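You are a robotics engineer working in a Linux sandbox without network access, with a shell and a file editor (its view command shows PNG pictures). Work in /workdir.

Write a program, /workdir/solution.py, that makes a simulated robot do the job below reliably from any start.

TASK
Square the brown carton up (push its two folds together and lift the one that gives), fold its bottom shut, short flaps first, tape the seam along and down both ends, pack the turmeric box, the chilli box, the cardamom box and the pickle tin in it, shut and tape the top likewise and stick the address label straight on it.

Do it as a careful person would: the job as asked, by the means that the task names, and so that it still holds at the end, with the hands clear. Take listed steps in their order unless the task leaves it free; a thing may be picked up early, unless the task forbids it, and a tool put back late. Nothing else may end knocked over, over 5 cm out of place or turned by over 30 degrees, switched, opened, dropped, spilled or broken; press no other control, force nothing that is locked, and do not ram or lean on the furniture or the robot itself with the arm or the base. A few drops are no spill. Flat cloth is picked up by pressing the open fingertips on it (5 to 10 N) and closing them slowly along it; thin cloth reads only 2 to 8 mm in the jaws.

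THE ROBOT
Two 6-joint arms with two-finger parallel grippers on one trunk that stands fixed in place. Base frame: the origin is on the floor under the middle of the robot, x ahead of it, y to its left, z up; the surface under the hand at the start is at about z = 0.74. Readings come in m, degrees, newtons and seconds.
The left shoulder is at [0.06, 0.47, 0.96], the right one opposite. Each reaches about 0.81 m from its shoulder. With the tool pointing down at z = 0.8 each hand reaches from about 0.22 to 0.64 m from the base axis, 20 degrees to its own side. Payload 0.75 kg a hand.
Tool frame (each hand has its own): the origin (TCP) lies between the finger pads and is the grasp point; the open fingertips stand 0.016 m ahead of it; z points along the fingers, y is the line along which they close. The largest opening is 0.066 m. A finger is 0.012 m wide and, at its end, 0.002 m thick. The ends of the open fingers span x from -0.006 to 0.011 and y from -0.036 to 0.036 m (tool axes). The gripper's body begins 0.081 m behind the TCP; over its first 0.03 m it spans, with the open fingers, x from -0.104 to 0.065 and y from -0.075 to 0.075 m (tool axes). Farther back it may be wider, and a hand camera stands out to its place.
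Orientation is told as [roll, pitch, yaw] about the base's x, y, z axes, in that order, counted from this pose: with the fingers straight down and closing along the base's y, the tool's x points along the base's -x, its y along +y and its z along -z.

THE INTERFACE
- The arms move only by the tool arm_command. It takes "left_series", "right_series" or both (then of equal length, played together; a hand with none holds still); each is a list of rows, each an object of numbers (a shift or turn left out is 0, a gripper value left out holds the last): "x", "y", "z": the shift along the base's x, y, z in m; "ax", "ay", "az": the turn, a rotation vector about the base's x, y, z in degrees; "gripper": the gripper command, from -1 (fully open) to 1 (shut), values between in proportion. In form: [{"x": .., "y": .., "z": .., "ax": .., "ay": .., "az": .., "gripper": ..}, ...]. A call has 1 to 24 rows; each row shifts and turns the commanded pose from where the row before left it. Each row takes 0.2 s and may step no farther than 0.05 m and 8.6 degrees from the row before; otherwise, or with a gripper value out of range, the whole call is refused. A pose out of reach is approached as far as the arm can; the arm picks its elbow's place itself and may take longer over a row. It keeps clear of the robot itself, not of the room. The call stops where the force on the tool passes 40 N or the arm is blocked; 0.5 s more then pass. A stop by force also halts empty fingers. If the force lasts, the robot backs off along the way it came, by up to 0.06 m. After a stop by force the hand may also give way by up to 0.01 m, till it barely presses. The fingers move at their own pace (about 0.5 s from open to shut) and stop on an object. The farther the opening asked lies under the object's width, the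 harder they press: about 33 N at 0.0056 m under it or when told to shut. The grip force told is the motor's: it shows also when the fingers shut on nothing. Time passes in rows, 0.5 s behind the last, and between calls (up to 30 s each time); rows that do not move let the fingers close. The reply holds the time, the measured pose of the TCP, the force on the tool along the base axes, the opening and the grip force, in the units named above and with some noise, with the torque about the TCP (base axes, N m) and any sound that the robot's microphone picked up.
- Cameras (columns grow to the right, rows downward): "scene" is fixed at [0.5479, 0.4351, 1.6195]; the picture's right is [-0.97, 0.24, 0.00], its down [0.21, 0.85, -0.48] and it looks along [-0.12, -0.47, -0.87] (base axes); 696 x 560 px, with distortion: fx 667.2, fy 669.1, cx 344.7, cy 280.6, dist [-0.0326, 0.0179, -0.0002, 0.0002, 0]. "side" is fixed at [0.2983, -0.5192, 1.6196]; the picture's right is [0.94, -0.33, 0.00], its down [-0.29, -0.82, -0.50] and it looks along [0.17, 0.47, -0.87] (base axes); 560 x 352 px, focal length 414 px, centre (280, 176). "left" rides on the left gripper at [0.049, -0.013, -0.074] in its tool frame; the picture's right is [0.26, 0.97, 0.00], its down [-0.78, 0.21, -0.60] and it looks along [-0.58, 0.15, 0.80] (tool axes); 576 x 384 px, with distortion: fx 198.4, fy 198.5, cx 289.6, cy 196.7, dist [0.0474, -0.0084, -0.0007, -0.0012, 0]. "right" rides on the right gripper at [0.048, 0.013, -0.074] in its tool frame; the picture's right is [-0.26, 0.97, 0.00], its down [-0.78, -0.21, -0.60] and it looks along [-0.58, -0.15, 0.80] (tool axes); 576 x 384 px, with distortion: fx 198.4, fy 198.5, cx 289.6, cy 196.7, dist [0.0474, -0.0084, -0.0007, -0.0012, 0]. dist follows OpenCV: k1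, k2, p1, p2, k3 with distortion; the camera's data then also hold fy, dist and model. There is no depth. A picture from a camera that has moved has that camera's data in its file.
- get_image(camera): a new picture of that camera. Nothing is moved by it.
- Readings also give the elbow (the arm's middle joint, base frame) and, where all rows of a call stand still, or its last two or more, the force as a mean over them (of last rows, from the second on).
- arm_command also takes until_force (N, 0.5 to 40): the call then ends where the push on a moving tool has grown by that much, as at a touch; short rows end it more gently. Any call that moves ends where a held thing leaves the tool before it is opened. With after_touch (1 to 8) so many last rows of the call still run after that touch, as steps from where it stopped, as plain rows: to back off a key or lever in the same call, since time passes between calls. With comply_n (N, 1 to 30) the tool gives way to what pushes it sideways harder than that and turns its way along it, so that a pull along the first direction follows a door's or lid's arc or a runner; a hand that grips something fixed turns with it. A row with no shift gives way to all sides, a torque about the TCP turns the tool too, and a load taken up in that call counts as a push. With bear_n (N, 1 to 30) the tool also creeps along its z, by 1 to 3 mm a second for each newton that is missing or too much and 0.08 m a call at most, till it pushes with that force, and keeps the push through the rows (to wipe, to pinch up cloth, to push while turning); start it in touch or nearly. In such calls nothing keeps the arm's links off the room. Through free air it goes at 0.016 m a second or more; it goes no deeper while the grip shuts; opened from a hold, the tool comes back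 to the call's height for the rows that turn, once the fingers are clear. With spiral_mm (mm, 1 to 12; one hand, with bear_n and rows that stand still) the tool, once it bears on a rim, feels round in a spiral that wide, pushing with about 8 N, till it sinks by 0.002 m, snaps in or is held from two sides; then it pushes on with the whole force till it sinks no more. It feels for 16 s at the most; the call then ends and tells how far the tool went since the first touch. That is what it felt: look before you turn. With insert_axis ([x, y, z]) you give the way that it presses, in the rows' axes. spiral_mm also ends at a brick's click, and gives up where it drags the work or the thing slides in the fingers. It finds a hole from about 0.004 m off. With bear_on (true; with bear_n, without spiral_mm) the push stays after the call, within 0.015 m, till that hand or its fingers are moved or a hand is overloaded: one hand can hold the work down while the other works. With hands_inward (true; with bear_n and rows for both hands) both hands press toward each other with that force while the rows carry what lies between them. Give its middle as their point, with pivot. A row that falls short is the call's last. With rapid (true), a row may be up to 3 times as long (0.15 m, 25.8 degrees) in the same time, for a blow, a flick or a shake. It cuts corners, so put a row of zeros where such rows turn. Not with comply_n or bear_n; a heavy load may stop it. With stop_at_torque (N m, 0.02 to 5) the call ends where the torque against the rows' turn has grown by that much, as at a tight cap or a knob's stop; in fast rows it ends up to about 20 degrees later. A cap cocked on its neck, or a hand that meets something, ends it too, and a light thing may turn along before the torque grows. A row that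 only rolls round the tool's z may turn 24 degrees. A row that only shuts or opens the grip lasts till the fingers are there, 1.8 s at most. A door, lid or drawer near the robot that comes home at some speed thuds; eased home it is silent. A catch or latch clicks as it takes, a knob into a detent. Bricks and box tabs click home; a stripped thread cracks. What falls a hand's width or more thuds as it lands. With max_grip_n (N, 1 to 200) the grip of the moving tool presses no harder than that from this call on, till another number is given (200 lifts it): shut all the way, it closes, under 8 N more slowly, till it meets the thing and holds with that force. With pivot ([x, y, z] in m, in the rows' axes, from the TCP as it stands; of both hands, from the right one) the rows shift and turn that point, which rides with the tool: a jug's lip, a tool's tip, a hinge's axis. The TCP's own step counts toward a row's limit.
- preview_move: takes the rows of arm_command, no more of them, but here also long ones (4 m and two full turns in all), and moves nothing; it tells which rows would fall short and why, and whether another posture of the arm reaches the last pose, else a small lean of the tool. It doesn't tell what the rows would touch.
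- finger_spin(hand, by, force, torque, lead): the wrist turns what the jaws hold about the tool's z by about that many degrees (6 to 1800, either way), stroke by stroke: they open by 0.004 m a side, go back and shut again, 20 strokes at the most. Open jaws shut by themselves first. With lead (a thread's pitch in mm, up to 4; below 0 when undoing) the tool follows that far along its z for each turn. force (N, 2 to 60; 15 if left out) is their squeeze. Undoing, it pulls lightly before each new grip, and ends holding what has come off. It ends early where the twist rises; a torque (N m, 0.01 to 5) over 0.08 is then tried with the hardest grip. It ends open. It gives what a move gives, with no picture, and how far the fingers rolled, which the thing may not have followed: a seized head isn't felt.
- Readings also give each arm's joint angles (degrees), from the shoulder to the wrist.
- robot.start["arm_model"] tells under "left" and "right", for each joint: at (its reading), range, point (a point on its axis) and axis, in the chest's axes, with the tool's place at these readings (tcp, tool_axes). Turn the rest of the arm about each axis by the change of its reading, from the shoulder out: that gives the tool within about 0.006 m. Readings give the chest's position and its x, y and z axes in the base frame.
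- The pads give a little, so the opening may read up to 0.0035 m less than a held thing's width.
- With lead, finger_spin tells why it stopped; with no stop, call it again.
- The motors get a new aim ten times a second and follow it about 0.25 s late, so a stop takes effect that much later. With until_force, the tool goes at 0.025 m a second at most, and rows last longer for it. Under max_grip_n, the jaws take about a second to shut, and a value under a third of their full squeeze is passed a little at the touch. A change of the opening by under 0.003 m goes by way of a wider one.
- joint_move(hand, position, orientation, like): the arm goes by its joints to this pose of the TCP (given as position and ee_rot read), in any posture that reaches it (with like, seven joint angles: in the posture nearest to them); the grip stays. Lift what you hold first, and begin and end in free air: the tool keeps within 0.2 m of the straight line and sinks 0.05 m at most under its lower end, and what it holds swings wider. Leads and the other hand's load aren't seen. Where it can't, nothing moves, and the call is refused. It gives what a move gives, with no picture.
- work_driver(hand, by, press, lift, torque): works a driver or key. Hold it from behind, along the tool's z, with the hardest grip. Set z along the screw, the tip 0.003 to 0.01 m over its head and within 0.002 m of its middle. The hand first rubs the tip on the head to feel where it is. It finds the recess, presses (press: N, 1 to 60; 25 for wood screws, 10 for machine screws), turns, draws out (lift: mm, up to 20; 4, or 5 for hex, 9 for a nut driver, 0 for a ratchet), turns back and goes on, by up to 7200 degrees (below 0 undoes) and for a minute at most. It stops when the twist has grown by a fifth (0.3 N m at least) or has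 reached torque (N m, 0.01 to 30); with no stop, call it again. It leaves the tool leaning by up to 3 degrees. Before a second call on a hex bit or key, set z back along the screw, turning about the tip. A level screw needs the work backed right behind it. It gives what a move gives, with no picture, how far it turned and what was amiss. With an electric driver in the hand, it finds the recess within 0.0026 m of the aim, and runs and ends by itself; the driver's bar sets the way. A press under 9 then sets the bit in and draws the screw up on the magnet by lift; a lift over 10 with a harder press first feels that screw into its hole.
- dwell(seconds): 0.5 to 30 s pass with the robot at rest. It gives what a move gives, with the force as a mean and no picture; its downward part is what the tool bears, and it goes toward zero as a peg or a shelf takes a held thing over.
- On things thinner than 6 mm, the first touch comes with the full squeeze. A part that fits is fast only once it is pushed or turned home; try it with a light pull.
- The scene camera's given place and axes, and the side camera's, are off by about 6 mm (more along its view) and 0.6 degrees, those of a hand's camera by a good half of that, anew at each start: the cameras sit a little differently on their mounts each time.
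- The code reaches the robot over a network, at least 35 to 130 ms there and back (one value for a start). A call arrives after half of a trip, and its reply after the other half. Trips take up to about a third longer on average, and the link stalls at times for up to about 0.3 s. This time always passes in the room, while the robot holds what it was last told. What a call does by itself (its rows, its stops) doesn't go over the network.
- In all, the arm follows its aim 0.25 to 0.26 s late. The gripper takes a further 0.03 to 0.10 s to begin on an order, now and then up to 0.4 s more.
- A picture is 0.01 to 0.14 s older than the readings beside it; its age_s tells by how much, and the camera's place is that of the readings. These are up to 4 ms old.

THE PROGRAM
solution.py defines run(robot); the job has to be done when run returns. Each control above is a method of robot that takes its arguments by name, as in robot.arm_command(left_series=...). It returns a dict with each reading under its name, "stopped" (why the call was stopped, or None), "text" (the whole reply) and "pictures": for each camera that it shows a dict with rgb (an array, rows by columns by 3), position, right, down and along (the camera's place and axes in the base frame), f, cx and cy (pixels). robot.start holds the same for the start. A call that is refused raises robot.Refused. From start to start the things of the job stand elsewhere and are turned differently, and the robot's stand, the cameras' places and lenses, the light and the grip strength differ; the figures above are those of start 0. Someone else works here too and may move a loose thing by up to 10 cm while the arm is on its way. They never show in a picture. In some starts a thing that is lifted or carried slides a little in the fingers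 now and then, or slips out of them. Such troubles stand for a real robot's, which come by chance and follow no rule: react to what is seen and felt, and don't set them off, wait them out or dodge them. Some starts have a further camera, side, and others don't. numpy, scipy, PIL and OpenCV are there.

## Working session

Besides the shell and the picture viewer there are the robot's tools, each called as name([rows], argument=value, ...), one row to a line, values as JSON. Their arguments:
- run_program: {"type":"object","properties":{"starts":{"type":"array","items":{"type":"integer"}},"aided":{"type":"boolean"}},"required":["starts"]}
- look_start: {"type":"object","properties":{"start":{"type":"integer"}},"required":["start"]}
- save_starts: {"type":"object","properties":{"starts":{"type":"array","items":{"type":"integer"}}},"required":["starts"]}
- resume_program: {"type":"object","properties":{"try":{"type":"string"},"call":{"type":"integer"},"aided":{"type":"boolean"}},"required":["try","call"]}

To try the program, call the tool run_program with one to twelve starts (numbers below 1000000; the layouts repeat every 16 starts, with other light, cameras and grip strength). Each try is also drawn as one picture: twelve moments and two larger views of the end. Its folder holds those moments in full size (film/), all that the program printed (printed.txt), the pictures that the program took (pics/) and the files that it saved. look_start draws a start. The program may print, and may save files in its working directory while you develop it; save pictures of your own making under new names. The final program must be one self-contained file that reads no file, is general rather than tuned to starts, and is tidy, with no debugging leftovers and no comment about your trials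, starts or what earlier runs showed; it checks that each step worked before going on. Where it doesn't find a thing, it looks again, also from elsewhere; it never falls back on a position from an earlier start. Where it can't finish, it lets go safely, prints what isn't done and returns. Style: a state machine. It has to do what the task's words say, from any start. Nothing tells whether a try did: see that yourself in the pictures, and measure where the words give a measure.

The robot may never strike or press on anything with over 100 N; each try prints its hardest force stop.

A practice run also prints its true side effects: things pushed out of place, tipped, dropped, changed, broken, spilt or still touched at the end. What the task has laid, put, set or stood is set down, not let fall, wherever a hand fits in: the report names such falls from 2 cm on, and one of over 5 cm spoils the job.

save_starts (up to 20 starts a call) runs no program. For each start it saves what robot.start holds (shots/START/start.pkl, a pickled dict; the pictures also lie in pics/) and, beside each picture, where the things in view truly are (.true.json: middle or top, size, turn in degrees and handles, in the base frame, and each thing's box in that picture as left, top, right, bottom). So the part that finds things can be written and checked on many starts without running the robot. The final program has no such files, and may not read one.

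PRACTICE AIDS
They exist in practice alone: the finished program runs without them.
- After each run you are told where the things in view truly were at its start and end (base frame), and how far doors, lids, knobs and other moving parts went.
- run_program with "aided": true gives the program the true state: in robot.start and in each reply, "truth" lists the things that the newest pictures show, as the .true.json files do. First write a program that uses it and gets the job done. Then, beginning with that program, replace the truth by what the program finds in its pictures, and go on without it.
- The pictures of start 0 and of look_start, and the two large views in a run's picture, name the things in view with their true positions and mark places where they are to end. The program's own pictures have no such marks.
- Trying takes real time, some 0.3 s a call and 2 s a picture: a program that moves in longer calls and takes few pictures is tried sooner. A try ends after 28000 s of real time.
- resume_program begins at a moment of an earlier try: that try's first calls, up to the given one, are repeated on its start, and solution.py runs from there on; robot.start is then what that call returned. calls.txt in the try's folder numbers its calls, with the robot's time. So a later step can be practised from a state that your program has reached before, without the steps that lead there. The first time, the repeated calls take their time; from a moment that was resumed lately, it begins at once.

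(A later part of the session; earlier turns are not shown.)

```bash
cd /workdir && cat src/40_sight.py src/50_bench.py
```

```text
# ---------------------------------------------------------------- sight

def ramp(value, low, high):
    return np.clip((value - low) / (high - low), 0, 1)


# How well a colour fits each kind, from 0 to 1. It is given by its logarithmic brightness, its
# red over green and its green over blue, each less that of the table.
KINDS = {
    "card": lambda v, r, y: (ramp(r * 0.65 + y * 0.75, 0.09, 0.19) * ramp(r, 0.02, 0.07) * ramp(r, 0.6, 0.5)
                             * ramp(y, 0.9, 0.7) * ramp(v, -1.9, -1.6)),
    "tape": lambda v, r, y: ramp(r * 0.5 + y * 0.85, 0.36, 0.5) * ramp(r, 0.85, 0.7) * ramp(r, 0.1, 0.2),
    "red": lambda v, r, y: ramp(r - 0.6 * np.maximum(y, 0), 0.2, 0.55) * ramp(v, -2.6, -2.3),
    "yellow": lambda v, r, y: ramp(y - 1.8 * np.maximum(r, 0), 0.1, 0.45) * ramp(r, -0.15, -0.05) * ramp(v, -2.2, -1.9),
    "green": lambda v, r, y: ramp(-r, 0.12, 0.35) * ramp(y, -0.2, -0.05) * ramp(v, -2.4, -2.1),
    "tin": lambda v, r, y: ramp(-y - r * 0.5, 0.03, 0.13) * ramp(-r, 1.2, 1.0),
    "paper": lambda v, r, y: ramp(v, -0.65, -0.3) * ramp(r * 0.65 + y * 0.75, 0.14, 0.02),
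    "dark": lambda v, r, y: ramp(-v, 0.45, 0.75) * ramp(r * 0.65 + y * 0.75, 0.06, -0.02) * ramp(r, -0.5, -0.35)
    * ramp(y, -0.65, -0.5),
    "table": lambda v, r, y: ramp(np.hypot(r, y), 0.12, 0.07) * ramp(v, -0.6, -0.4),
}

Marks = namedtuple("Marks", "solid local pixels normals sigma tried")


class Camera:
    """How a camera truly sits, as a shift and turn in its own axes, and the table's colour in it."""
    SPREAD = vec(0.006, 0.006, 0.01, 0.6, 0.6, 0.6)

    def __init__(self, name, arm=None):
        self.name, self.arm = name, arm
        self.seat, self.white = np.zeros(6), None
        self.spread = self.SPREAD * (0.6 if arm else 1)

    def balance(self, views, points):
        """Take the commonest light, pale colour at the points as the table's."""
        seen = [(view, view.project(points)) for view in views if view.camera is self]
        colours = np.log(np.vstack([cv2.blur(view.colours(pixels), (2, 2))[view.holds(pixels)]
                                    for view, pixels in seen]) + 6)
        tints = colours - colours.mean(axis=1, keepdims=True)
        tinted, blue = np.ptp(tints, axis=1), colours[:, 2]
        chosen = tinted < np.median(tinted[blue >= np.percentile(blue, 75)]) + 0.12
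        chosen &= blue > np.percentile(blue, 90) - 0.3
        unclipped = colours.max(axis=1) < np.log(256)
        if unclipped[chosen].mean() > 0.1:
            chosen &= unclipped
        self.white = np.median(tints[chosen], axis=0) + np.median(colours[chosen].mean(axis=1))


class View:
    """One picture."""

    def __init__(self, camera, picture):
        self.camera = camera
        self.screens = ()  # boxes that may hide what is looked for
        self.rgb = np.asarray(picture["rgb"], np.float32)
        self.given = vec(*picture["position"]), np.column_stack([picture[k] for k in ("right", "down", "along")])
        self.focal = vec(picture["f"], picture.get("fy", picture["f"]))
        self.centre = vec(picture["cx"], picture["cy"])
        self.lens = vec(*picture.get("dist", np.zeros(5)))
        if camera.arm:
            self.angles = camera.arm.reading
            self.hand_as_read = camera.arm.chain(self.angles)[2:]
        self.locate()

    def locate(self):
        """Work out the true place and axes from the present calibration."""
        place, axes = self.given
        if self.camera.arm:
            self.hand = self.camera.arm.chain(self.angles + self.camera.arm.offset)[2:]
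            twist = self.hand[1] @ self.hand_as_read[1].T
            place, axes = self.hand[0] + twist @ (place - self.hand_as_read[0]), twist @ axes
        self.place, self.axes = place + axes @ self.camera.seat[:3], axes @ turn(self.camera.seat[3:])

    def project(self, points):
        seen = (points - self.place) @ self.axes
        x, y = np.moveaxis(seen[..., :2] / np.maximum(seen[..., 2:], 1e-3), -1, 0)
        k1, k2, p1, p2, k3 = self.lens
        r2 = np.minimum(x * x + y * y, 4)
        gain, xy = 1 + r2 * (k1 + r2 * (k2 + r2 * k3)), np.clip(x * y, -2, 2)
        return self.centre + self.focal * np.stack([x * gain + 2 * p1 * xy + p2 * (r2 + 2 * np.minimum(x * x, 4)),
                                                    y * gain + 2 * p2 * xy + p1 * (r2 + 2 * np.minimum(y * y, 4))], -1)

    def holds(self, pixels, margin=3):
        return np.all((pixels > margin) & (pixels < vec(*self.rgb.shape[1::-1]) - 1 - margin), axis=-1)

    def shows(self, points):
        return np.all([self.holds(self.project(points))] + [~box.hit(self.place, points, 1) for box in self.screens], axis=0)

    def colours(self, pixels):
        """The colours at a table of pixel places."""
        return cv2.remap(self.rgb, np.clip(pixels, -9, 9999).astype(np.float32), None, cv2.INTER_LINEAR,
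                         borderMode=cv2.BORDER_REPLICATE)

    def likeness(self, kind, colours):
        red, green, blue = np.moveaxis(np.log(colours + 6) - self.camera.white, -1, 0)
        return KINDS[kind]((red + green + blue) / 3, red - green, green - blue)

    def tint_step(self, points, outwards):
        """For rows of four points on a face of card: how far the inner two differ in tint from the outer; NaN where hidden."""
        pixels = self.project(points)
        colours = self.colours(pixels)
        tints = np.diff(np.log(colours + 6))
        plain = self.holds(pixels) & (self.likeness("dark", colours) < 0.5)
        plain[:, ::3] &= self.likeness("card", colours[:, ::3]) > 0.6
        facing = unit(self.place - points[0, 0]) @ outwards > 0.2
        steps = np.linalg.norm(tints[:, 1:3] - tints[:, ::3].mean(axis=1, keepdims=True), axis=2).min(axis=1)
        return np.where(plain.all(axis=1) & facing, steps, np.nan)

    def outline(self, solids):
        """Points on the outline of the coloured solids: solid, place in it, place, tangent and way out."""
        found = []
        for index, (kind, solid) in enumerate(solids):
            spacing = max(0.003, 4 * norm(solid.middle - self.place) / self.focal[0], solid.half.max() / 15)
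            local, tangents = solid.outline(self.place, spacing)
            points = solid.at(local)
            out = np.cross(tangents, points - self.place)
            out *= (np.sign(np.sum(out * (points - solid.middle), axis=1)) / np.linalg.norm(out, axis=1))[:, None]
            free = self.shows(points)
            for other_kind, other in solids:
                if other is not solid and other_kind == kind:
                    free &= ~other.hit(self.place, points + out * 0.001)
            found.append((np.full(free.sum(), index), local[free], points[free], tangents[free], out[free]))
        return [np.concatenate(column) for column in zip(*found)]

    def find_edges(self, solids, reach):
        """Look across the solids' outline, as far as `reach`, for where their colour ends."""
        solid, local, points, tangents, out = self.outline(solids)
        if not len(solid):
            return Marks(solid, local, local[:, :2], local[:, :2], local[:, 0], 0)
        pixels = self.project(points)
        normals = (self.project(points + tangents * 1e-4) - pixels)[:, ::-1] * vec(1, -1)
        normals /= np.linalg.norm(normals, axis=1, keepdims=True) + 1e-12
        scale = np.sum((self.project(points + out * 1e-4) - pixels) * normals, axis=1) / 1e-4
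        normals, scale = normals * np.sign(scale)[:, None], np.abs(scale)
        stride = normals * np.maximum(0.5, reach * scale / 12)[:, None]
        colours = self.colours(pixels[:, None] + np.arange(-18, 19)[:, None] * stride[:, None])
        like, dark = np.zeros(colours.shape[:2]), self.likeness("dark", colours)
        kinds = np.array([kind for kind, _ in solids])[solid]
        for kind in set(kinds):
            like[kinds == kind] = self.likeness(kind, colours[kinds == kind])
        steps = np.arange(-12, 13)
        fall = np.stack([like[:, k + 13:k + 18].mean(axis=1) - like[:, k + 19:k + 24].mean(axis=1) for k in steps], 1)
        shiny = np.log(colours[kinds == "tin"] + 20)  # shows any colour, so any sharp step counts
        fall[kinds == "tin"] = np.tanh(np.linalg.norm(shiny[:, 4:-8] - shiny[:, 8:-4], axis=2) / 0.4)
        best = np.argmax(fall - np.abs(steps) / 60, axis=1)
        rows, window = np.arange(len(best))[:, None], best[:, None] + np.arange(13)
        near = colours[rows, window]
        contrast = near[:, :4].mean(axis=1) - near[:, -4:].mean(axis=1)
        slope = np.maximum(np.einsum("nkc,nc->nk", near[:, 1:-3] - near[:, 3:-1], contrast), 0) ** 2 + 1e-6
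        pixels = pixels + stride * (steps[best] + slope @ np.arange(-4, 5) / slope.sum(axis=1))[:, None]
        within, without = dark[:, 12:18].mean(axis=1), dark[:, 19:25].mean(axis=1)
        clear = np.select([kinds == "paper", kinds == "tin"], [within < 0.8, without < 0.5], within + without < 0.5)
        good = (fall[rows[:, 0], best] > 0.4) & self.holds(pixels)
        good &= (kinds == "paper") | (dark[rows, window[:, 8:]].mean(axis=1) < 0.4)
        return Marks(solid[good], local[good], pixels[good], normals[good], np.hypot(0.5, scale[good] * 0.0008),
                     int(np.sum(clear | good)))

    def misfit(self, solids, marks):
        """How far the solids' outline lies from the marks, in standard errors."""
        middles, spans = (np.array(column)[marks.solid] for column in zip(*[(s.middle, s.axes * s.half) for _, s in solids]))
        pixels = self.project(middles + np.einsum("nij,nj->ni", spans, marks.local))
        return np.sum((pixels - marks.pixels) * marks.normals, axis=1) / marks.sigma


class Fit(namedtuple("Fit", "values doubt support count")):
    """Values with their standard errors; the share of the outline in plain view, and the points, that lie on edges."""

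    @property
    def merit(self):
        return self.count * self.support

    @property
    def sure(self):
        return self.support > (0.35 if self.count > 120 else 0.5) and self.count >= 20 and self.doubt[:2].max() < 0.003


def fit(build, start, spread, views, reaches, guess=None):
    """Adjust the values that `build` makes coloured solids from, till their outlines lie on edges in the views."""
    start, spread = np.asarray(start, float), np.asarray(spread, float)
    moved = np.zeros(len(start)) if guess is None else (guess - start) / spread
    for reach in reaches:
        solids = build(start + moved * spread)
        marks = [view.find_edges(solids, reach) for view in views]

        def misfit(change):
            changed = build(start + (moved + change) * spread)
            return np.concatenate([view.misfit(changed, m) for view, m in zip(views, marks)])
        errors, change = misfit(0), np.zeros(len(start))
        slopes = np.column_stack([(misfit(d) - errors) / 0.01 for d in np.eye(len(start)) * 0.01])
        for tolerance in np.geomspace(reach / 0.0015, max(1.5, reach / 0.008), 6):
            weights = 0.15 / (1 + ((errors + slopes @ change) / tolerance) ** 2) ** 2
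            normal = (slopes.T * weights) @ slopes + np.eye(len(start))
            change = -np.linalg.solve(normal, (slopes.T * weights) @ errors + moved)
        moved += change
    count = int(np.sum(np.abs(errors + slopes @ change) < 2.5))
    return Fit(start + moved * spread, np.sqrt(np.diag(np.linalg.inv(normal))) * spread,
               count / (sum(m.tried for m in marks) + 5), count)



class Eyes:
    """The cameras, and finding things with them."""
    CELL = 0.004  # of the maps that are searched

    def __init__(self, body):
        self.body = body
        arms = {arm.name: arm for arm in body.arms}
        self.cameras = {name: Camera(name, arms.get(name))
                        for name in sorted({"scene", *arms, *body.robot.start["pictures"]})}

    def look(self, *arms, fixed=True):
        """New views from the hands of these arms and from the fixed cameras."""
        return [View(camera, self.body.robot.get_image(camera=name)["pictures"][name])
                for name, camera in self.cameras.items() if (camera.arm in arms if camera.arm else fixed)]

    def balance(self, views, points):
        for camera in self.cameras.values():
            camera.balance(views, points)

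    def grid(self, area, height):
        x, y = np.meshgrid(*[np.arange(low, high, self.CELL) for low, high in area])
        return np.dstack([x, y, np.full(x.shape, height)])

    @staticmethod
    def overlay(views, points, kind):
        """What the views agree on at a grid of points: a colour, and edges as numbers of twice their slope's angle."""
        colour, edges, plain, held = 0, 0, 0.3, 0.5
        for view in views:
            colours, inside = view.colours(view.project(points)), view.shows(points)
            weight = inside * (1 if kind in ("tin", "paper") else 1 - view.likeness("dark", colours))
            down, across = np.gradient(np.log(colours + 20), axis=(0, 1))
            edge = np.sum((across + 1j * down) ** 2, axis=2)
            colour, plain = colour + weight * view.likeness(kind, colours), plain + weight
            edges, held = edges + inside * edge / (np.abs(edge) + 0.01), held + inside
        return colour / plain - 0.3 * ramp(plain, 0.3, 1), edges / held

    def find_table(self, things, views):
        """The table's near and left edge: the plainest straight lines beyond the things on it."""
        height, near, left = things[0].table, min(thing.x for thing in things), max(thing.y for thing in things)
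        points = self.grid(((0.16, near - 0.01), (-0.7, left)), height)
        lines = self.overlay(views, points, "card")[1].real.mean(axis=0)
        near = points[0, lines.argmax(), 0] if lines.max() > 0.2 else near - 0.03
        points = self.grid(((near, near + 0.2), (left + 0.02, left + 0.3)), height)
        lines = -self.overlay(views, points, "card")[1].real.mean(axis=1)
        return Table(height, near, points[lines.argmax(), 0, 1] if lines.max() > 0.12 else left + 0.03)

    def guesses(self, thing, views, area, others=()):
        """Where the views, laid over each other at the thing's height, show its colour and outline; best first."""
        kind, patch = thing.patch()
        points = self.grid(area, patch.middle[2] + (0 if kind == "card" else patch.half[2]))
        colour, edges = self.overlay(views, points, kind)
        free = np.all([box.distance(points) > 0.01 for box in others] + [points[..., 0] > 0], axis=0)
        reach = self.CELL * (norm(patch.half[:2]) // self.CELL + 3)
        near, found = self.grid([(-reach, reach + 1e-6)] * 2, 0), []
        for yaw in thing.YAWS:
            turned = replace(thing, x=0, y=0, yaw=yaw)
            patch = turned.patch()[1]
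            face = ramp(-patch._replace(middle=NONE, half=patch.half + UP).distance(near), -self.CELL, self.CELL)
            down, across = np.gradient(face)
            rim = (across + 1j * down) ** 2
            score = free * (cv2.filter2D(colour, -1, face / face.sum()) / 2 + (
                cv2.filter2D(edges.real, -1, rim.real) + cv2.filter2D(edges.imag, -1, rim.imag)) / np.abs(rim).sum())
            x, y, _ = points[np.unravel_index(score.argmax(), score.shape)] - patch.middle
            found.append((score.max(), replace(turned, x=x, y=y)))
        return [guess for _, guess in sorted(found, key=lambda item: -item[0])]

    @staticmethod
    def refine(thing, views, reaches=(0.016, 0.008, 0.004)):
        found = fit(lambda values: thing.with_values(values).solids(), thing.values, thing.spread, views, reaches)
        return thing.with_values(found.values), found

    def search(self, thing, views, area, others=()):
        """The thing where it fits the views best, and that fit."""
        near, found = self.refine(thing, views)
        if found.sure and found.support > 0.75:
            return near, found
        fits = [self.refine(guess, views, (0.03, 0.016, 0.008, 0.004))
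                for guess in [thing] + self.guesses(thing, views, area, others)[:7]]
        far, best = max(fits, key=lambda pair: pair[1].merit)
        if best.merit < 1.1 * found.merit:
            return near, found
        return replace(far, yaw=thing.yaw + wrap(far.yaw - thing.yaw, thing.PERIOD)), best

    def calibrate(self, things, views, reaches):
        """Fit the joints' offsets, the cameras' seats, the table's height and the things to all views at once."""
        arms, cameras = self.body.arms, list(self.cameras.values())

        def placed(values):
            parts = iter(np.split(values, np.cumsum([6] * (2 + len(cameras)) + [3] * len(things))))
            for arm in arms:
                arm.offset = next(parts)
            for camera in cameras:
                camera.seat = next(parts)
            for view in views:
                view.locate()
            return [replace(thing.with_values(part), table=values[-1]) for thing, part in zip(things, parts)]
        known = ([(np.zeros(6), arm.OFFSET_SPREAD, arm.offset) for arm in arms]
                 + [(np.zeros(6), camera.spread, camera.seat) for camera in cameras]
                 + [(thing.values, thing.spread, thing.values) for thing in things] + [([TABLE], [0.004], [things[0].table])])
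        start, spread, guess = map(np.concatenate, zip(*known))
        found = fit(lambda values: [solid for thing in placed(values) for solid in thing.solids()],
                    start, spread, views, reaches, guess)
        return placed(found.values), found


# ---------------------------------------------------------------- the bench

class Bench:
    """The robot, what it knows of the things before it, and how it keeps that up to date."""
    # Pairs of postures, left and right, that look at the table with the joints turned far apart.
    TOUR = np.array([((70, -13, 142, -86, 29, -69), (34, -1, 122, 37, 33, 46)),
                     ((75, 13, 116, -65, 50, -76), (-41, -31, 162, 71, 49, 138)),
                     ((76, 22, 102, -65, 45, -83), (-64, 10, 143, 57, 89, 89)),
                     ((7, 19, 106, 63, 62, -137), (-49, 17, 126, 60, 91, 84)),
                     ((39, 47, 46, 2, 91, -32), (66, -1, 126, -51, 56, -7)),
                     ((61, 11, 99, -2, 32, 13), (65, -4, 123, -48, 44, -105)),
                     ((-4, 21, 115, 77, 71, 100), (30, 31, 65, -8, 91, -79)),
                     ((-6, 22, 96, 66, 86, 80), (-20, 24, 93, 45, 92, -85))], float)
    # Such pairs that pass over the standing carton.
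    HIGH_TOUR = np.array([((40, 0, 80, 0, 112, 0), (-10, 0, 78, 0, 112, 0)),
                          ((20, 22, 55, 0, 108, -70), (32, 0, 78, 0, 114, 0)),
                          ((62, 24, 50, 0, 112, 60), (12, 22, 52, 0, 110, -75))], float)

    def __init__(self, robot):
        self.body = Body(robot, self.obstacles)
        self.left, self.right = self.arms = self.body.arms
        self.eyes = Eyes(self.body)
        self.table = Table(TABLE, 0.2, 0.6)
        self.things = {}
        self.missed = None  # the thing that a close look did not show

    @property
    def carton(self):
        return self.things["carton"]

    @property
    def goods(self):
        """Those that lie on the table."""
        return [thing for name, thing in self.things.items() if name in GOODS]

    def obstacles(self, *but):
        """Boxes round the robot's platform, the table and the things on it."""
        boxes = [PLATFORM]
        if "table" not in but:
            boxes.append(Box(vec(0.8, 0, self.table.height - 0.1), np.eye(3), vec(0.6, 1.2, 0.1)))
        return boxes + [box for name, thing in self.things.items() if name not in but for box in thing.boxes()]

    def tour(self, stops):
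        """Views from all round; the hands have to be high."""
        rest = Body.REST, Body.REST
        self.body.swing_both(*rest)
        views = self.eyes.look(*self.arms)
        for number, postures in enumerate(stops):
            self.body.swing_both(*postures)
            views += self.eyes.look(*self.arms, fixed=number % 3 == 2)
        self.body.swing_both(*rest)
        return views + self.eyes.look()

    def survey(self):
        """Find all things and, by the flat carton and them, the true places of the hands and cameras."""
        eyes, views = self.eyes, self.tour(self.TOUR)
        eyes.balance(views, eyes.grid(((0.34, 0.6), (-0.7, 0.35)), TABLE))
        flat = eyes.guesses(Flat(0, 0, 0, TABLE), views, Flat.AREA)[0]
        things, _ = eyes.calibrate([flat], views, (0.06, 0.04, 0.02, 0.01, 0.005))
        nowhere = 0, 0, 0, things[0].table
        wanted = {"feeder": Feeder(*nowhere), "gun": Gun(*nowhere), **{name: Good(*nowhere, name) for name in GOODS}}
        missing = []
        for name, thing in wanted.items():
            thing, found = eyes.search(thing, views, thing.AREA, [box for other in things for box in other.boxes()])
            things.append(thing)
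            missing += [] if found.sure else [name]
        things, _ = eyes.calibrate(things, views, (0.006, 0.004, 0.003))
        for arm in self.arms:
            self.body.start_afresh(arm)
        missing += [] if eyes.refine(things[0], views, (0.003,))[1].support > 0.8 else ["carton"]
        if missing:
            raise Trouble("the %s was not found" % missing[-1])
        self.things = dict(zip(["carton", *wanted], things))
        self.table = eyes.find_table(things, views)

    def search(self, thing, views):
        """Search the views for a thing. A good may lie behind the carton, but in it only if it has fallen."""
        screens, others = [], []
        if isinstance(thing, Good):
            screens = self.carton.boxes()
            others = self.obstacles(thing.name, "table", "carton") + ([] if thing.fallen else [self.carton.patch()[1]])
        for view in views:
            view.screens = screens
        return self.eyes.search(thing, views, thing.surroundings(), others)

    def update(self, name, views):
        """Find a thing anew in the views; gives how far it has moved, or None if they do not show it."""
        thing = self.things[name]
        seen, found = self.search(thing, views)
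        return thing.become(seen) if found.sure else None

    def recognise(self, name, views):
        """Find a thing anew in the views, in whatever form it now has; tells whether they show it."""
        seen, found = max((self.search(form, views) for form in self.things[name].forms()),
                          key=lambda pair: pair[1].merit * pair[1].support)
        if found.sure:
            self.things[name] = seen
        return found.sure

    def see(self, name, *arms, views=None):
        """Look for a thing from these hands and the fixed cameras; gives how far it has moved.

        One that does not show from here even after a look round has found it is taken to lie as found.
        """
        moved = self.update(name, views or self.eyes.look(*(arms or self.arms)))
        if name == self.missed:
            self.missed = None
        elif moved is None:
            self.missed = name
            raise Trouble("the %s is not in sight" % name)
        return moved or 0.0

    def look_round(self):
        """Find all things anew; gives the names of those that do not show."""
        views = self.tour(self.HIGH_TOUR)
        lost = [name for name in self.things if not self.recognise(name, views)]
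        if self.missed in lost:
            self.missed = None
        return lost

    def reach(self, name, plans, **options):
        """Take hands to the start of the best path that their plans offer for a thing, following it if it has moved."""
        for _ in range(3):
            paths = {arm: self.body.approach(arm, plan(), name, **options) for arm, plan in plans.items()}
            moved = self.see(name, *(() if name == "carton" else plans))
            if moved < 0.0015:
                return paths
            if moved < 0.015:
                return {arm: self.body.approach(arm, plan(), name, **options) for arm, plan in plans.items()}
        raise Trouble("the %s does not stay in place" % name)

    def reach_one(self, name, arm, plan, **options):
        return self.reach(name, {arm: plan}, **options)[arm]

    def reach_both(self, plan):
        """As `reach`, for both hands at the carton; gives pairs of goals."""
        return list(zip(*self.reach("carton", {arm: partial(plan, arm) for arm in self.arms}).values()))

    def move_both(self, pairs, **options):
        self.body.move(*map(list, zip(*pairs)), **options)

    def ways_to_drag(self, name, arm, shift):
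        """Ways to press the fingertips on a thing, and to slide it over the table."""
        place, (tilts, opening, press) = self.things[name].top, self.things[name].DRAG
        for tilt in tilts:
            on = Goal(place, leaning(heading(bearing(place - arm.shoulder)), tilt), opening)
            sliding = on.pushing((unit(shift) / 3 - UP) * press)
            yield [on.shifted(UP * 0.05), on, on.pushing(-UP * press), sliding, sliding.shifted(shift),
                   on.shifted(shift), on.shifted(shift + UP * 0.06)]

    def drag(self, name, arm, shift):
        thing = self.things[name]
        self.body.move_one(arm, self.reach_one(name, arm, partial(self.ways_to_drag, name, arm, shift))[1:], step=0.008)
        thing.x, thing.y, _ = thing.foot + shift
        self.see(name)
```

```bash
cd /workdir && sed -n 1,400p src/60_job.py
```

```text
# ---------------------------------------------------------------- the goods

class GoodsWork(Bench):
    """Picking the goods up and putting them down."""
    HOLDS = [Hold(tilt, aside, roll) for tilt in (0, 20, 38, 48) for aside in (0, -12, 12, -22, 22)
             for roll in (0, 180) if tilt < 40 or not roll]

    @staticmethod
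    def way_down(good, hold):
        """From where the hand's camera sees a good, over it, to the grip."""
        grip = good.grasp(hold)
        return [good.grasp(hold, 0.035, WIDE).shifted(-grip.axes[:, 2] * 0.035), good.grasp(hold, 0.035), grip]

    def room_at(self, arm, good, hold):
        first, _, grip = self.way_down(good, hold)
        beyond = grip.shifted(unit(grip.place - arm.shoulder) * 0.005 - UP * 0.003)
        if not any(map(wrist_down, arm.postures(beyond))):
            return -1
        return arm.room_along([first, grip], self.obstacles(good.name, "table"), fitting=wrist_down)

    def lift_good(self, arm, turned, hold):
        """Pick up a good, turned as given, where it is seen to lie; False if it no longer lies about there."""
        body, good = self.body, self.things[turned.name]
        good.become(turned)
        body.approach(arm, [self.way_down(good, hold)], good.name, wrist_down)
        if self.see(good.name, arm) > 0.012:
            return False
        _, above, grip = self.way_down(good, hold)
        body.move_one(arm, above, step=0.015)
        body.correct(arm)
        body.move_one(arm, grip, step=0.008)
        body.move_one(arm, Goal(opening=0))
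        if abs(arm.width - good.size[1]) > 0.007:
            raise Trouble("the %s is not in the jaws" % good.name)
        hand, good.fallen = arm.hand, False
        arm.hold(self.things.pop(good.name), 1.2, np.c_[(good.balls()[:, :3] - hand.place) @ hand.axes, np.full(3, 0.022)])
        self.grip = hold
        body.move_one(arm, good.grasp(hold, 0.065), step=0.02)
        return True

    def put_down(self, arm, spot):
        body = self.body
        body.approach(arm, [[spot.grasp(self.grip, 0.05), spot.grasp(self.grip)]], spot.name, wrist_down)
        body.move_one(arm, spot.grasp(self.grip, -0.002), step=0.012)
        arm.hold(None)
        self.things[spot.name] = spot
        body.move_one(arm, Goal(opening=WIDE))
        body.move_one(arm, spot.grasp(self.grip, 0.065), step=0.02)

    def free_spots(self, good):
        """Places on the table for a good, each with the room round it."""
        boxes, table = self.obstacles(good.name, "table"), self.table
        for x in np.arange(table.near + 0.05, 0.57, 0.02):
            for y in np.arange(table.left - 0.045, -0.06, -0.02):
                for yaw in [good.yaw] + [bearing(vec(x, y, 0) - arm.shoulder) for arm in self.arms]:
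                    spot = replace(good, x=x, y=y, yaw=yaw)
                    room = clearance(spot.balls(), boxes)
                    if room > 0.016:
                        yield room, spot

    def grips(self, arm, good):
        """The ways to take a good, each with its room; best first."""
        found = [(min(self.room_at(arm, turned, hold), 0.015) - (hold.tilt + 3 * abs(hold.aside)) / 1e4, turned, hold)
                 for turned in good.turns() for hold in self.HOLDS if not (good.round and hold.aside)]
        return sorted((grip for grip in found if grip[0] > -0.014), key=lambda grip: -grip[0])[:10]

    def relocate(self, good, spots):
        """Take a good to the first of the spots that a hand can take it to; False if there is none."""
        for arm, other in (self.arms, self.arms[::-1]):
            for _, turned, hold in self.grips(arm, good):
                ends = (end for spot in spots for end in sorted(spot.turns(), key=lambda s: abs(wrap(s.yaw - turned.yaw)))[:2])
                end = next((end for end in ends if self.room_at(arm, end, hold) > 0.008), None)
                if end:
                    self.body.rest(other)
                    if self.lift_good(arm, turned, hold):
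                        self.put_down(arm, end)
                    return True
        return False

    @staticmethod
    def in_the_way(good, keep_out, margin):
        balls, boxes = keep_out
        return min(clearance(balls, good.boxes()), clearance(good.balls(), boxes)) < margin

    def park(self, goods, keep_out):
        """Put one of the goods where it is not in the way, or else nearer to the left hand."""
        for good in sorted(goods, key=lambda g: -g.y):
            spots = [spot for _, spot in sorted(self.free_spots(good),
                                                key=lambda pair: norm(pair[1].foot - good.foot) / 8 - min(pair[0], 0.035))]
            for margin in (0.028, 0.018):
                if self.relocate(good, [spot for spot in spots if not self.in_the_way(spot, keep_out, margin)][:120]):
                    return True
            reach = min(norm(good.foot - self.left.shoulder) - 0.05, 0.66)
            if self.relocate(good, [spot for spot in spots if norm(spot.foot - self.left.shoulder) < reach][:120]):
                return True
        return False

    def draw_near(self):
        """Drag a good nearer that lies too far off for the left hand to grip; tells whether there was one."""
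        for good in [good for good in self.goods if good.x > 0.55 and not self.grips(self.left, good)]:
            for (arm, other), way in product((self.arms, self.arms[::-1]), (180, 150, 210, 120)):
                shift = heading(way) * 0.05
                if (clearance(good.balls() + (*shift, 0), self.obstacles(good.name, "table")) > 0.01
                        and self.body.choose(arm, self.ways_to_drag(good.name, arm, shift), good.name)):
                    self.body.rest(other)
                    self.drag(good.name, arm, shift)
                    return True
        return False

    def packing_grip(self, good, hold):
        """The good, turned as the right hand best takes it for packing; None where it cannot."""
        room, turned = max(((min(self.room_at(self.right, turned, hold), 0.02) - abs(wrap(turned.yaw - 65)) / 1e5, turned)
                            for turned in good.turns()), key=lambda grip: grip[0])
        return turned if room > 0.006 else None

    def hand_over(self, goods, hold):
        """Put one of the goods where the right hand can take it."""
        handy = vec(self.carton.x - 0.03, 0.03, self.table.height)
        for good in goods:
            spots = sorted(self.free_spots(good), key=lambda pair: norm(pair[1].foot - handy) - min(pair[0], 0.05))
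            if self.relocate(good, [spot for _, spot in spots[:150] if self.room_at(self.right, spot, hold) > 0.014]):
                return True
        return False

    def put_inside(self, along, side):
        """Set the good in the right hand on the carton's floor, beside its near or far wall."""
        body, arm, c, good = self.body, self.right, self.carton, self.right.held

        def inside(short, out, lift):
            axes = turn(-c.along * 24 * side) @ leaning(c.along, self.grip.tilt)
            return Goal(c.at(along - short, out * side, good.grip_height + 0.008 - c.DEPTH + lift) + axes @ FINGERTIP, axes)
        self.reach_one("carton", arm, lambda: [[inside(0.015, 0.029, up) for up in (0.2, 0)]], fitting=wrist_down)
        body.move(right=inside(0.015, 0.029, 0.13), step=0.025)
        body.correct(arm)
        body.move(right=[inside(0.015, 0.029, 0.055), inside(0.015, 0.038, 0.04), inside(0.015, 0.038, 0.02),
                         inside(0, 0.038, 0.017), inside(0, 0.038, 0)], step=0.01, may_stop=True)
        if arm.width < 0.02:
            raise Trouble("the %s has slipped out" % good.name)
        if arm.now.place[2] > inside(0, 0, c.DEPTH - good.size[2] - 0.016).place[2]:
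            raise Trouble("the %s does not go down" % good.name)
        arm.hold(None)
        body.move(right=Goal(opening=min(good.size[1] + 0.012, WIDE)))
        body.move(right=[inside(0.008, 0.034, 0.04), inside(0.012, 0.034, 0.2)], step=0.02)


# ---------------------------------------------------------------- the carton

class CartonWork(Bench):
    """Moving, squaring, folding and turning the carton."""

    @property
    def work_place(self):
        """Where the carton is shut and taped: well on the table and in reach of both hands."""
        if isinstance(self.carton, Carton) and self.carton.upright:
            return Carton(0.436, -0.145, 27, self.table.height)
        return Carton(np.clip(self.table.near + 0.115, 0.41, 0.427), -0.19, 27, self.table.height)

    @property
    def packing_place(self):
        return Carton(0.44, -0.22, 0, self.table.height, upright=True)

    @property
    def holding(self):
        """The left hand pressing the long flaps down, a finger on each."""
        c = self.carton
        return Goal(c.at(0.074, 0, 0.007), leaning(-c.along, 42), WIDE, -UP * 16 - c.along * 2)

    @staticmethod
    def at_fold(flat, arm, along, up, tilt, ahead=-0.01):
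        return Goal(flat.at(along, ahead, up), leaning(arm.sign * flat.along, tilt), 0.05)

    def squaring_way(self, flat, arm, beyond=0.0):
        """Where a hand goes while it opens the flat carton; for the left one, last, where the push makes it yield to."""
        left = ((0.256, 0.04, 18), (0.256, 0.002, 18), (0.234 - beyond, 0.002, 18), (0.24, 0.01, 36),
                (0.242, 0.014, 45), (0.244, 0.017, 54), (0.254, 0.007, 52, 0.004))
        right = (-0.186, 0.04, 22), (-0.186, 0.004, 22), (-0.128, 0.055, 17), (-0.09, 0.15, 10), (0.07, 0.17, 22)
        return [self.at_fold(flat, arm, *step) for step in (left if arm is self.left else right)]

    def goods_keep_out(self, site):
        """Balls round the left hand, and boxes round the carton, while it is opened at a site and stood up."""
        hand = [self.left.balls(q, 0.05) for goal in self.squaring_way(site, self.left)[1::3]
                for q in self.left.postures(goal)[:1]]
        swept = [site.with_values(values).patch()[1] for values in np.linspace(self.carton.values, site.values, 4)[1:]]
        standing = self.work_place.patch()[1]._replace(half=vec(0.11, 0.19, 0.3))
        return np.vstack(hand), ([] if site is self.carton else swept) + [standing]

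    def suits(self, site, margin):
        """Whether the carton can be opened at a site once the goods are out of the way."""
        fixed = self.obstacles("carton", "table", *GOODS)
        rim = np.array([(*site.at(along, ahead, 0.02), 0) for along in np.linspace(-0.17, 0.24, 15) for ahead in (0, 0.1365)])
        return (min(site.at(along, 0, 0)[0] for along in (-0.17, 0.24)) > self.table.near + 0.04 + margin
                and abs(site.yaw) < 22 and clearance(rim, fixed) > 0.008 + margin
                and all(arm.room_along(self.squaring_way(site, arm, 1.5 * margin), fixed, 12 + 300 * margin) > margin / 2
                        and any(arm.room_along(path[:2], fixed, 12) > 0.002 + margin / 2
                                for path, _ in self.tube_grips(Tube(*site.values, site.table, 70), arm))
                        for arm in self.arms))

    def squaring_site(self):
        """The site for opening the carton that takes the least dragging and clearing, and the goods in its way."""
        flat, best = self.carton, None
        moves = [vec(x / 50, y / 50, 0) for x in range(-8, 4) for y in range(-7, 9)]
        for effort, move in sorted(((norm(m) + 0.03 * m.any(), m) for m in moves), key=lambda pair: pair[0]):
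            site, margin = (flat.with_values(flat.values + move), 0.01) if effort else (flat, 0)
            if (best is None or effort < best[0]) and self.suits(site, margin):
                keep_out = self.goods_keep_out(site)
                goods = [good for good in self.goods if self.in_the_way(good, keep_out, 0.005 + margin)]
                effort += sum(1 if good.name in self.stuck else 0.05 for good in goods)
                if best is None or effort < best[0]:
                    best = effort, site, goods
        if not best:
            raise Trouble("there is no room to open the carton")
        return best[1:]

    def open_flat(self):
        """Push the folds together till the carton buckles, and lift the right one."""
        body, flat = self.body, self.carton
        left, right = (partial(self.at_fold, flat, arm) for arm in self.arms)

        def span():
            return norm(self.left.now.place - self.right.now.place)
        self.reach_both(lambda arm: [self.squaring_way(flat, arm)])
        body.move([left(0.256, 0.002, 18), left(0.244, 0.002, 18)], right(-0.186, 0.004, 22), step=0.008)
        body.move(right=right(-0.148, 0.006, 22), step=0.004)
        shut = span()
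        body.move(left(0.236, 0.017, 52), right(-0.128, 0.055, 17), step=0.003)
        for more in (0.006, 0.014, 0.022):
            body.move(left(0.238 - more / 2, 0.018, 54 + more * 200), right(-0.128 + more, 0.075, 25), step=0.004)
            if shut - span() > 0.007:
                break
        else:
            body.move([left(0.244, 0.004, 18), left(0.256, 0.004, 18)],
                      [right(-0.16, 0.006, 22), right(-0.186, 0.006, 22)], step=0.006)
            raise Trouble("the carton did not open")

    def at_folds(self, corner, lift, gap=0.0):
        """Both hands at the folds of the carton opened so far; past square its left fold rises."""
        flat, tipped = self.carton, max(corner - 90, 0)
        along = flat.LONG * (1 - cos(tipped)) - flat.SHORT * cos(corner - tipped) - 0.005 - gap
        return (self.at_fold(flat, self.left, flat.LONG + 0.003 + gap, lift + flat.LONG * sin(tipped), 53),
                self.at_fold(flat, self.right, along, lift / 2 - 0.004 + flat.SHORT * sin(corner - tipped), 10 + tipped / 4))

    def bend_square(self, start):
        """Bend the carton as far past square as it goes, so that it stays open, and let it spring back."""
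        flat = self.carton
        self.move_both([self.at_folds(corner, 0.018) for corner in np.linspace(start, 139, 9)], step=0.01)
        self.move_both([self.at_folds(corner, 0.006) for corner in (120, 105, 90, 80)], step=0.012)
        self.things["carton"] = Tube(flat.x, flat.y, flat.yaw, flat.table, 72)
        self.body.move([self.left.by(flat.along * 0.02 + UP * up) for up in (0, 0.05)],
                       [self.right.by(-flat.along * 0.02 + UP * up) for up in (0.008, 0.05)], step=0.012)
        self.see("carton")

    @staticmethod
    def at_end(arm, middle, along, tilt, roll, gap=0.0, slant=0, opening=0.06):
        """A hand that presses both fingertips on its end of the carton, or stands off from it by a gap."""
        inwards = arm.sign * along
        axes = about_z(-arm.sign * slant) @ leaning(inwards, tilt) @ about_z(arm.sign * roll)
        return Goal(middle - inwards * (Carton.LENGTH / 2 + 0.002 + gap), axes, opening, NONE if gap else inwards * 4.5)

    def carry_carton(self, plan, new, firmness=1.5):
        """Follow a plan that closes in on the carton, carries it till it stands as `new` does, and lets it go."""
        pairs = [[goal.pushing(goal.push * firmness) for goal in pair] for pair in self.reach_both(plan)]
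        self.move_both(pairs[1:3], step=0.006)
        self.move_both(pairs[3:-2], step=0.012)
        self.things["carton"] = new
        self.move_both(pairs[-2:], step=0.006)
        self.body.move(*(arm.first_possible([[arm.back(0.03)], [arm.goal]]) for arm in self.arms))
        self.see("carton")

    def tube_grips(self, tube, arm):
        """Ways to press the opened carton square between level hands, one finger over the other, and to lift it."""
        middle = tube.at(tube.LONG / 2, 0, 0.123 + arm.sign * 0.005)
        overhang = max(arm.sign * tube.SHORT * cos(tube.corner), 0)
        for slant, roll in product((0, 18, 32), (-90, 90)):
            yield [self.at_end(arm, middle + UP * up, tube.along, 90, roll, gap, slant)
                   for up, gap in ((0, 0.025 + overhang), (0, 1e-4), (0, 0), (0.04, 0))], roll

    def stand_up(self, new, way=1):
        """Roll the lying carton onto its far end, or with `way` -1 onto its near end."""
        c = self.carton
        height, tilt = (0.066, 46) if new.upright else (Tube.HALF_HEIGHT, 75)

        def plan(arm):
            goal = partial(self.at_end, arm)
            tube = Tube(*c.at(-Tube.LONG / 2, way * 0.024, 0)[:2], c.yaw, c.table) if new.upright else c
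            last = new.foot + new.across * way * (0.034 + arm.sign * 0.005) + UP * height
            high = new.foot + vec(0.01, 0, 0.21)
            for gripping, roll in self.tube_grips(tube, arm):
                rolling = carried(goal(high + UP * arm.sign * 0.005, LEFT, 90, roll), high, (NONE, LEFT * 90 * way))
                yield gripping + rolling + [goal(last + UP * up, new.along, tilt, roll + 90 * way, gap)
                                            for up, gap in ((0.03, 0), (0, 0), (0, 0.02))]
        self.carry_carton(plan, new)

    def shift_carton(self, place):
        """Take the carton by its ends, square it, and put it at a place. A hand that cannot face its end slants, shut."""
        c = self.carton
        place = replace(place, yaw=np.clip(place.yaw, c.yaw - 35, c.yaw + 35))

        def plan(arm):
            first = c.at(0, 0, -0.03)
            last, facing = first + place.foot - c.foot, heading(c.yaw + c.corner)
            first = first + (facing - c.along) * arm.sign * c.LENGTH / 2
            for slant, tilt in product((0, 25, 50), (65, 50, 80, 40)):
                goal = partial(self.at_end, arm, slant=slant, opening=0.002 if slant else 0.06)
                yield ([goal(first + UP * up, facing, tilt, 0, gap) for up, gap in ((0, 0.03), (0, 1e-4), (0, 0), (0.01, 0))]
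                       + [goal(last + UP * up, place.along, tilt, 0, gap) for up, gap in ((0.01, 0), (0, 0), (0, 0.025))])
        if self.body.choose(self.left, plan(self.left), "carton"):
            self.carry_carton(plan, replace(c, x=place.x, y=place.y, yaw=place.yaw, corner=90), 1.4 if c.upright else 0.6)
        else:
            self.push_to_the_left()

    def push_to_the_left(self):
        c = self.carton
        way = self.reach_one("carton", self.right, lambda: [
            [self.at_end(self.right, c.at(0, 0, -0.04), c.along, tilt, 0, gap) for gap in (0.03, -0.06, -0.03)]
            for tilt in (50, 40, 65)])
        self.body.move(right=way[1:], step=0.008)
        c.x, c.y, _ = c.at(0.06, 0, 0)
        self.see("carton")

    def bring_back(self, place):
        """Bring the carton back to a place if it has strayed from it; tells whether it had."""
        strayed = norm(self.carton.foot - place.foot) > 0.04 or abs(self.carton.yaw - place.yaw) > 12
        if strayed:
            self.shift_carton(place)
        return strayed

    def fold_short_flaps(self):
        """Fold both in; the left hand stays on its flap, and the right one creases its own so that it stays down."""
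        body, c = self.body, self.carton

        def arc(arm, angle):
            return Goal(c.at(-arm.sign * (0.123 - 0.06 * sin(angle)), 0, 0.006 * sin(angle) + 0.06 * cos(angle)),
                        leaning(arm.sign * c.along, 63 - 13 * arm.sign), 0.06)
        self.move_both(self.reach_both(lambda arm: [[arc(arm, a) for a in (-20, 0, 20, 45, 65, 82)]])[1:], step=0.01)
        c.flaps[:2] = 94, max(c.flaps[1], 52)
        on = Goal(c.at(0.08, 0.04, 0.01))
        body.move(left=[Goal(c.at(0.1, 0, 0.05)), Goal(c.at(0.1, 0.04, 0.05), None, 0.035), Goal(c.at(0.082, 0.04, 0.025)),
                        on, on.pushing(-UP * 7)], step=0.012)
        body.move(right=[arc(self.right, 112), Goal(c.at(-0.07, 0, 0.04)), Goal(c.at(-0.11, 0, 0.09))], step=0.015)
        creasing = self.reach_one("carton", self.right, lambda: [[
            Goal(c.at(-0.12, 0.015, 0.06), leaning(c.across, 15), WIDE),
            Goal(c.at(-0.118, 0.015, 0)), Goal(c.at(-0.12, 0.015, -0.03))]])
        body.move(right=creasing[1:], step=0.01)
        body.move(right=Goal(opening=0))
        creased = self.right.width < 0.012
        c.flaps[1] = 91
        body.move(right=Goal(opening=WIDE))
        body.move(right=[Goal(c.at(-0.118, 0.015, 0.03)), Goal(c.at(-0.15, 0, 0.09))])
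        if not creased:
            raise Trouble("the right short flap is not creased")

    def crease_long_flap(self, arm):
        """The right hand takes the near flap by its right end, the left the far flap by its left end, and folds it."""
        body, c, flap = self.body, self.carton, 2 if arm is self.right else 3

        def grip(side, angle, out=0.06, opening=None):
            spoke = UP * cos(angle) + arm.sign * c.across * sin(angle)
            return Goal(c.at(-arm.sign * 0.088, -arm.sign * c.WIDTH / 2, c.STEP) + spoke * out,
                        tool_axes(arm.sign * c.along, side * spoke), opening)
        folding = self.reach_one("carton", arm, lambda: [
            [grip(side, c.flaps[flap], 0.12, 0.04)] + [grip(side, a) for a in np.linspace(c.flaps[flap], 72, 13)]
            for side in (-1, 1)])[1:]
        body.move_one(arm, folding[0], step=0.015)
        body.move_one(arm, Goal(opening=0))
        if not 0.001 < arm.width < 0.006:
            raise Trouble("the long flap is not in the jaws")
        body.move_one(arm, folding[1:])
        c.flaps[flap] = 70
        return [goal for goal in folding[::-1] if abs(goal.axes[2, 0]) < cos(35)]

    def fold_long_flaps(self):
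        """Fold both in, till they lie under the left hand's fingers."""
        body, c = self.body, self.carton
        self.crease_long_flap(self.right)
        if self.left.push.any():
            body.move(left=[self.left.by(UP * 0.025), Goal(c.at(0.16, 0.04, 0.06))], step=0.02)
        body.move(left=self.crease_long_flap(self.left))
        body.move(left=Goal(opening=0.025))
        body.move(left=self.left.back(0.06))
        c.flaps[[0, 3]] = 88, 36
        arcs = [[Goal(c.at(along, 0.055 - 0.056 * sin(a), 0.006 + 0.056 * cos(a)), self.holding.axes, WIDE,
                      -(c.across * cos(a) + UP * sin(a)) * push) for a, push in ((25, 0), (40, 2), (55, 4), (72, 5))]
                for along in (0.074, 0.082, 0.09)]
        body.move(left=body.approach(self.left, [[arc[0].shifted(UP * 0.05)] + arc for arc in arcs])[1:], step=0.008)
        body.move(right=Goal(opening=0.012))
        body.move(right=self.right.by(-c.along * 0.045), step=0.012)

    def press_long_flaps(self):
        """Come down with the left hand on long flaps that have been folded before."""
        self.body.rest(self.right)
        way = self.reach_one("carton", self.left, lambda: [[self.holding.shifted(UP * up).pushing(NONE) for up in (0.078, 0)]])
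        self.body.move(left=way[1], step=0.008)

    def hold_long_flaps(self):
        self.body.move(left=self.holding, step=0.008)
        self.carton.flaps[:] = 89, 91, 85, 85
        self.see("carton")
        if self.carton.flaps[2:].min() < 70:
            raise Trouble("the long flaps are not down")
```

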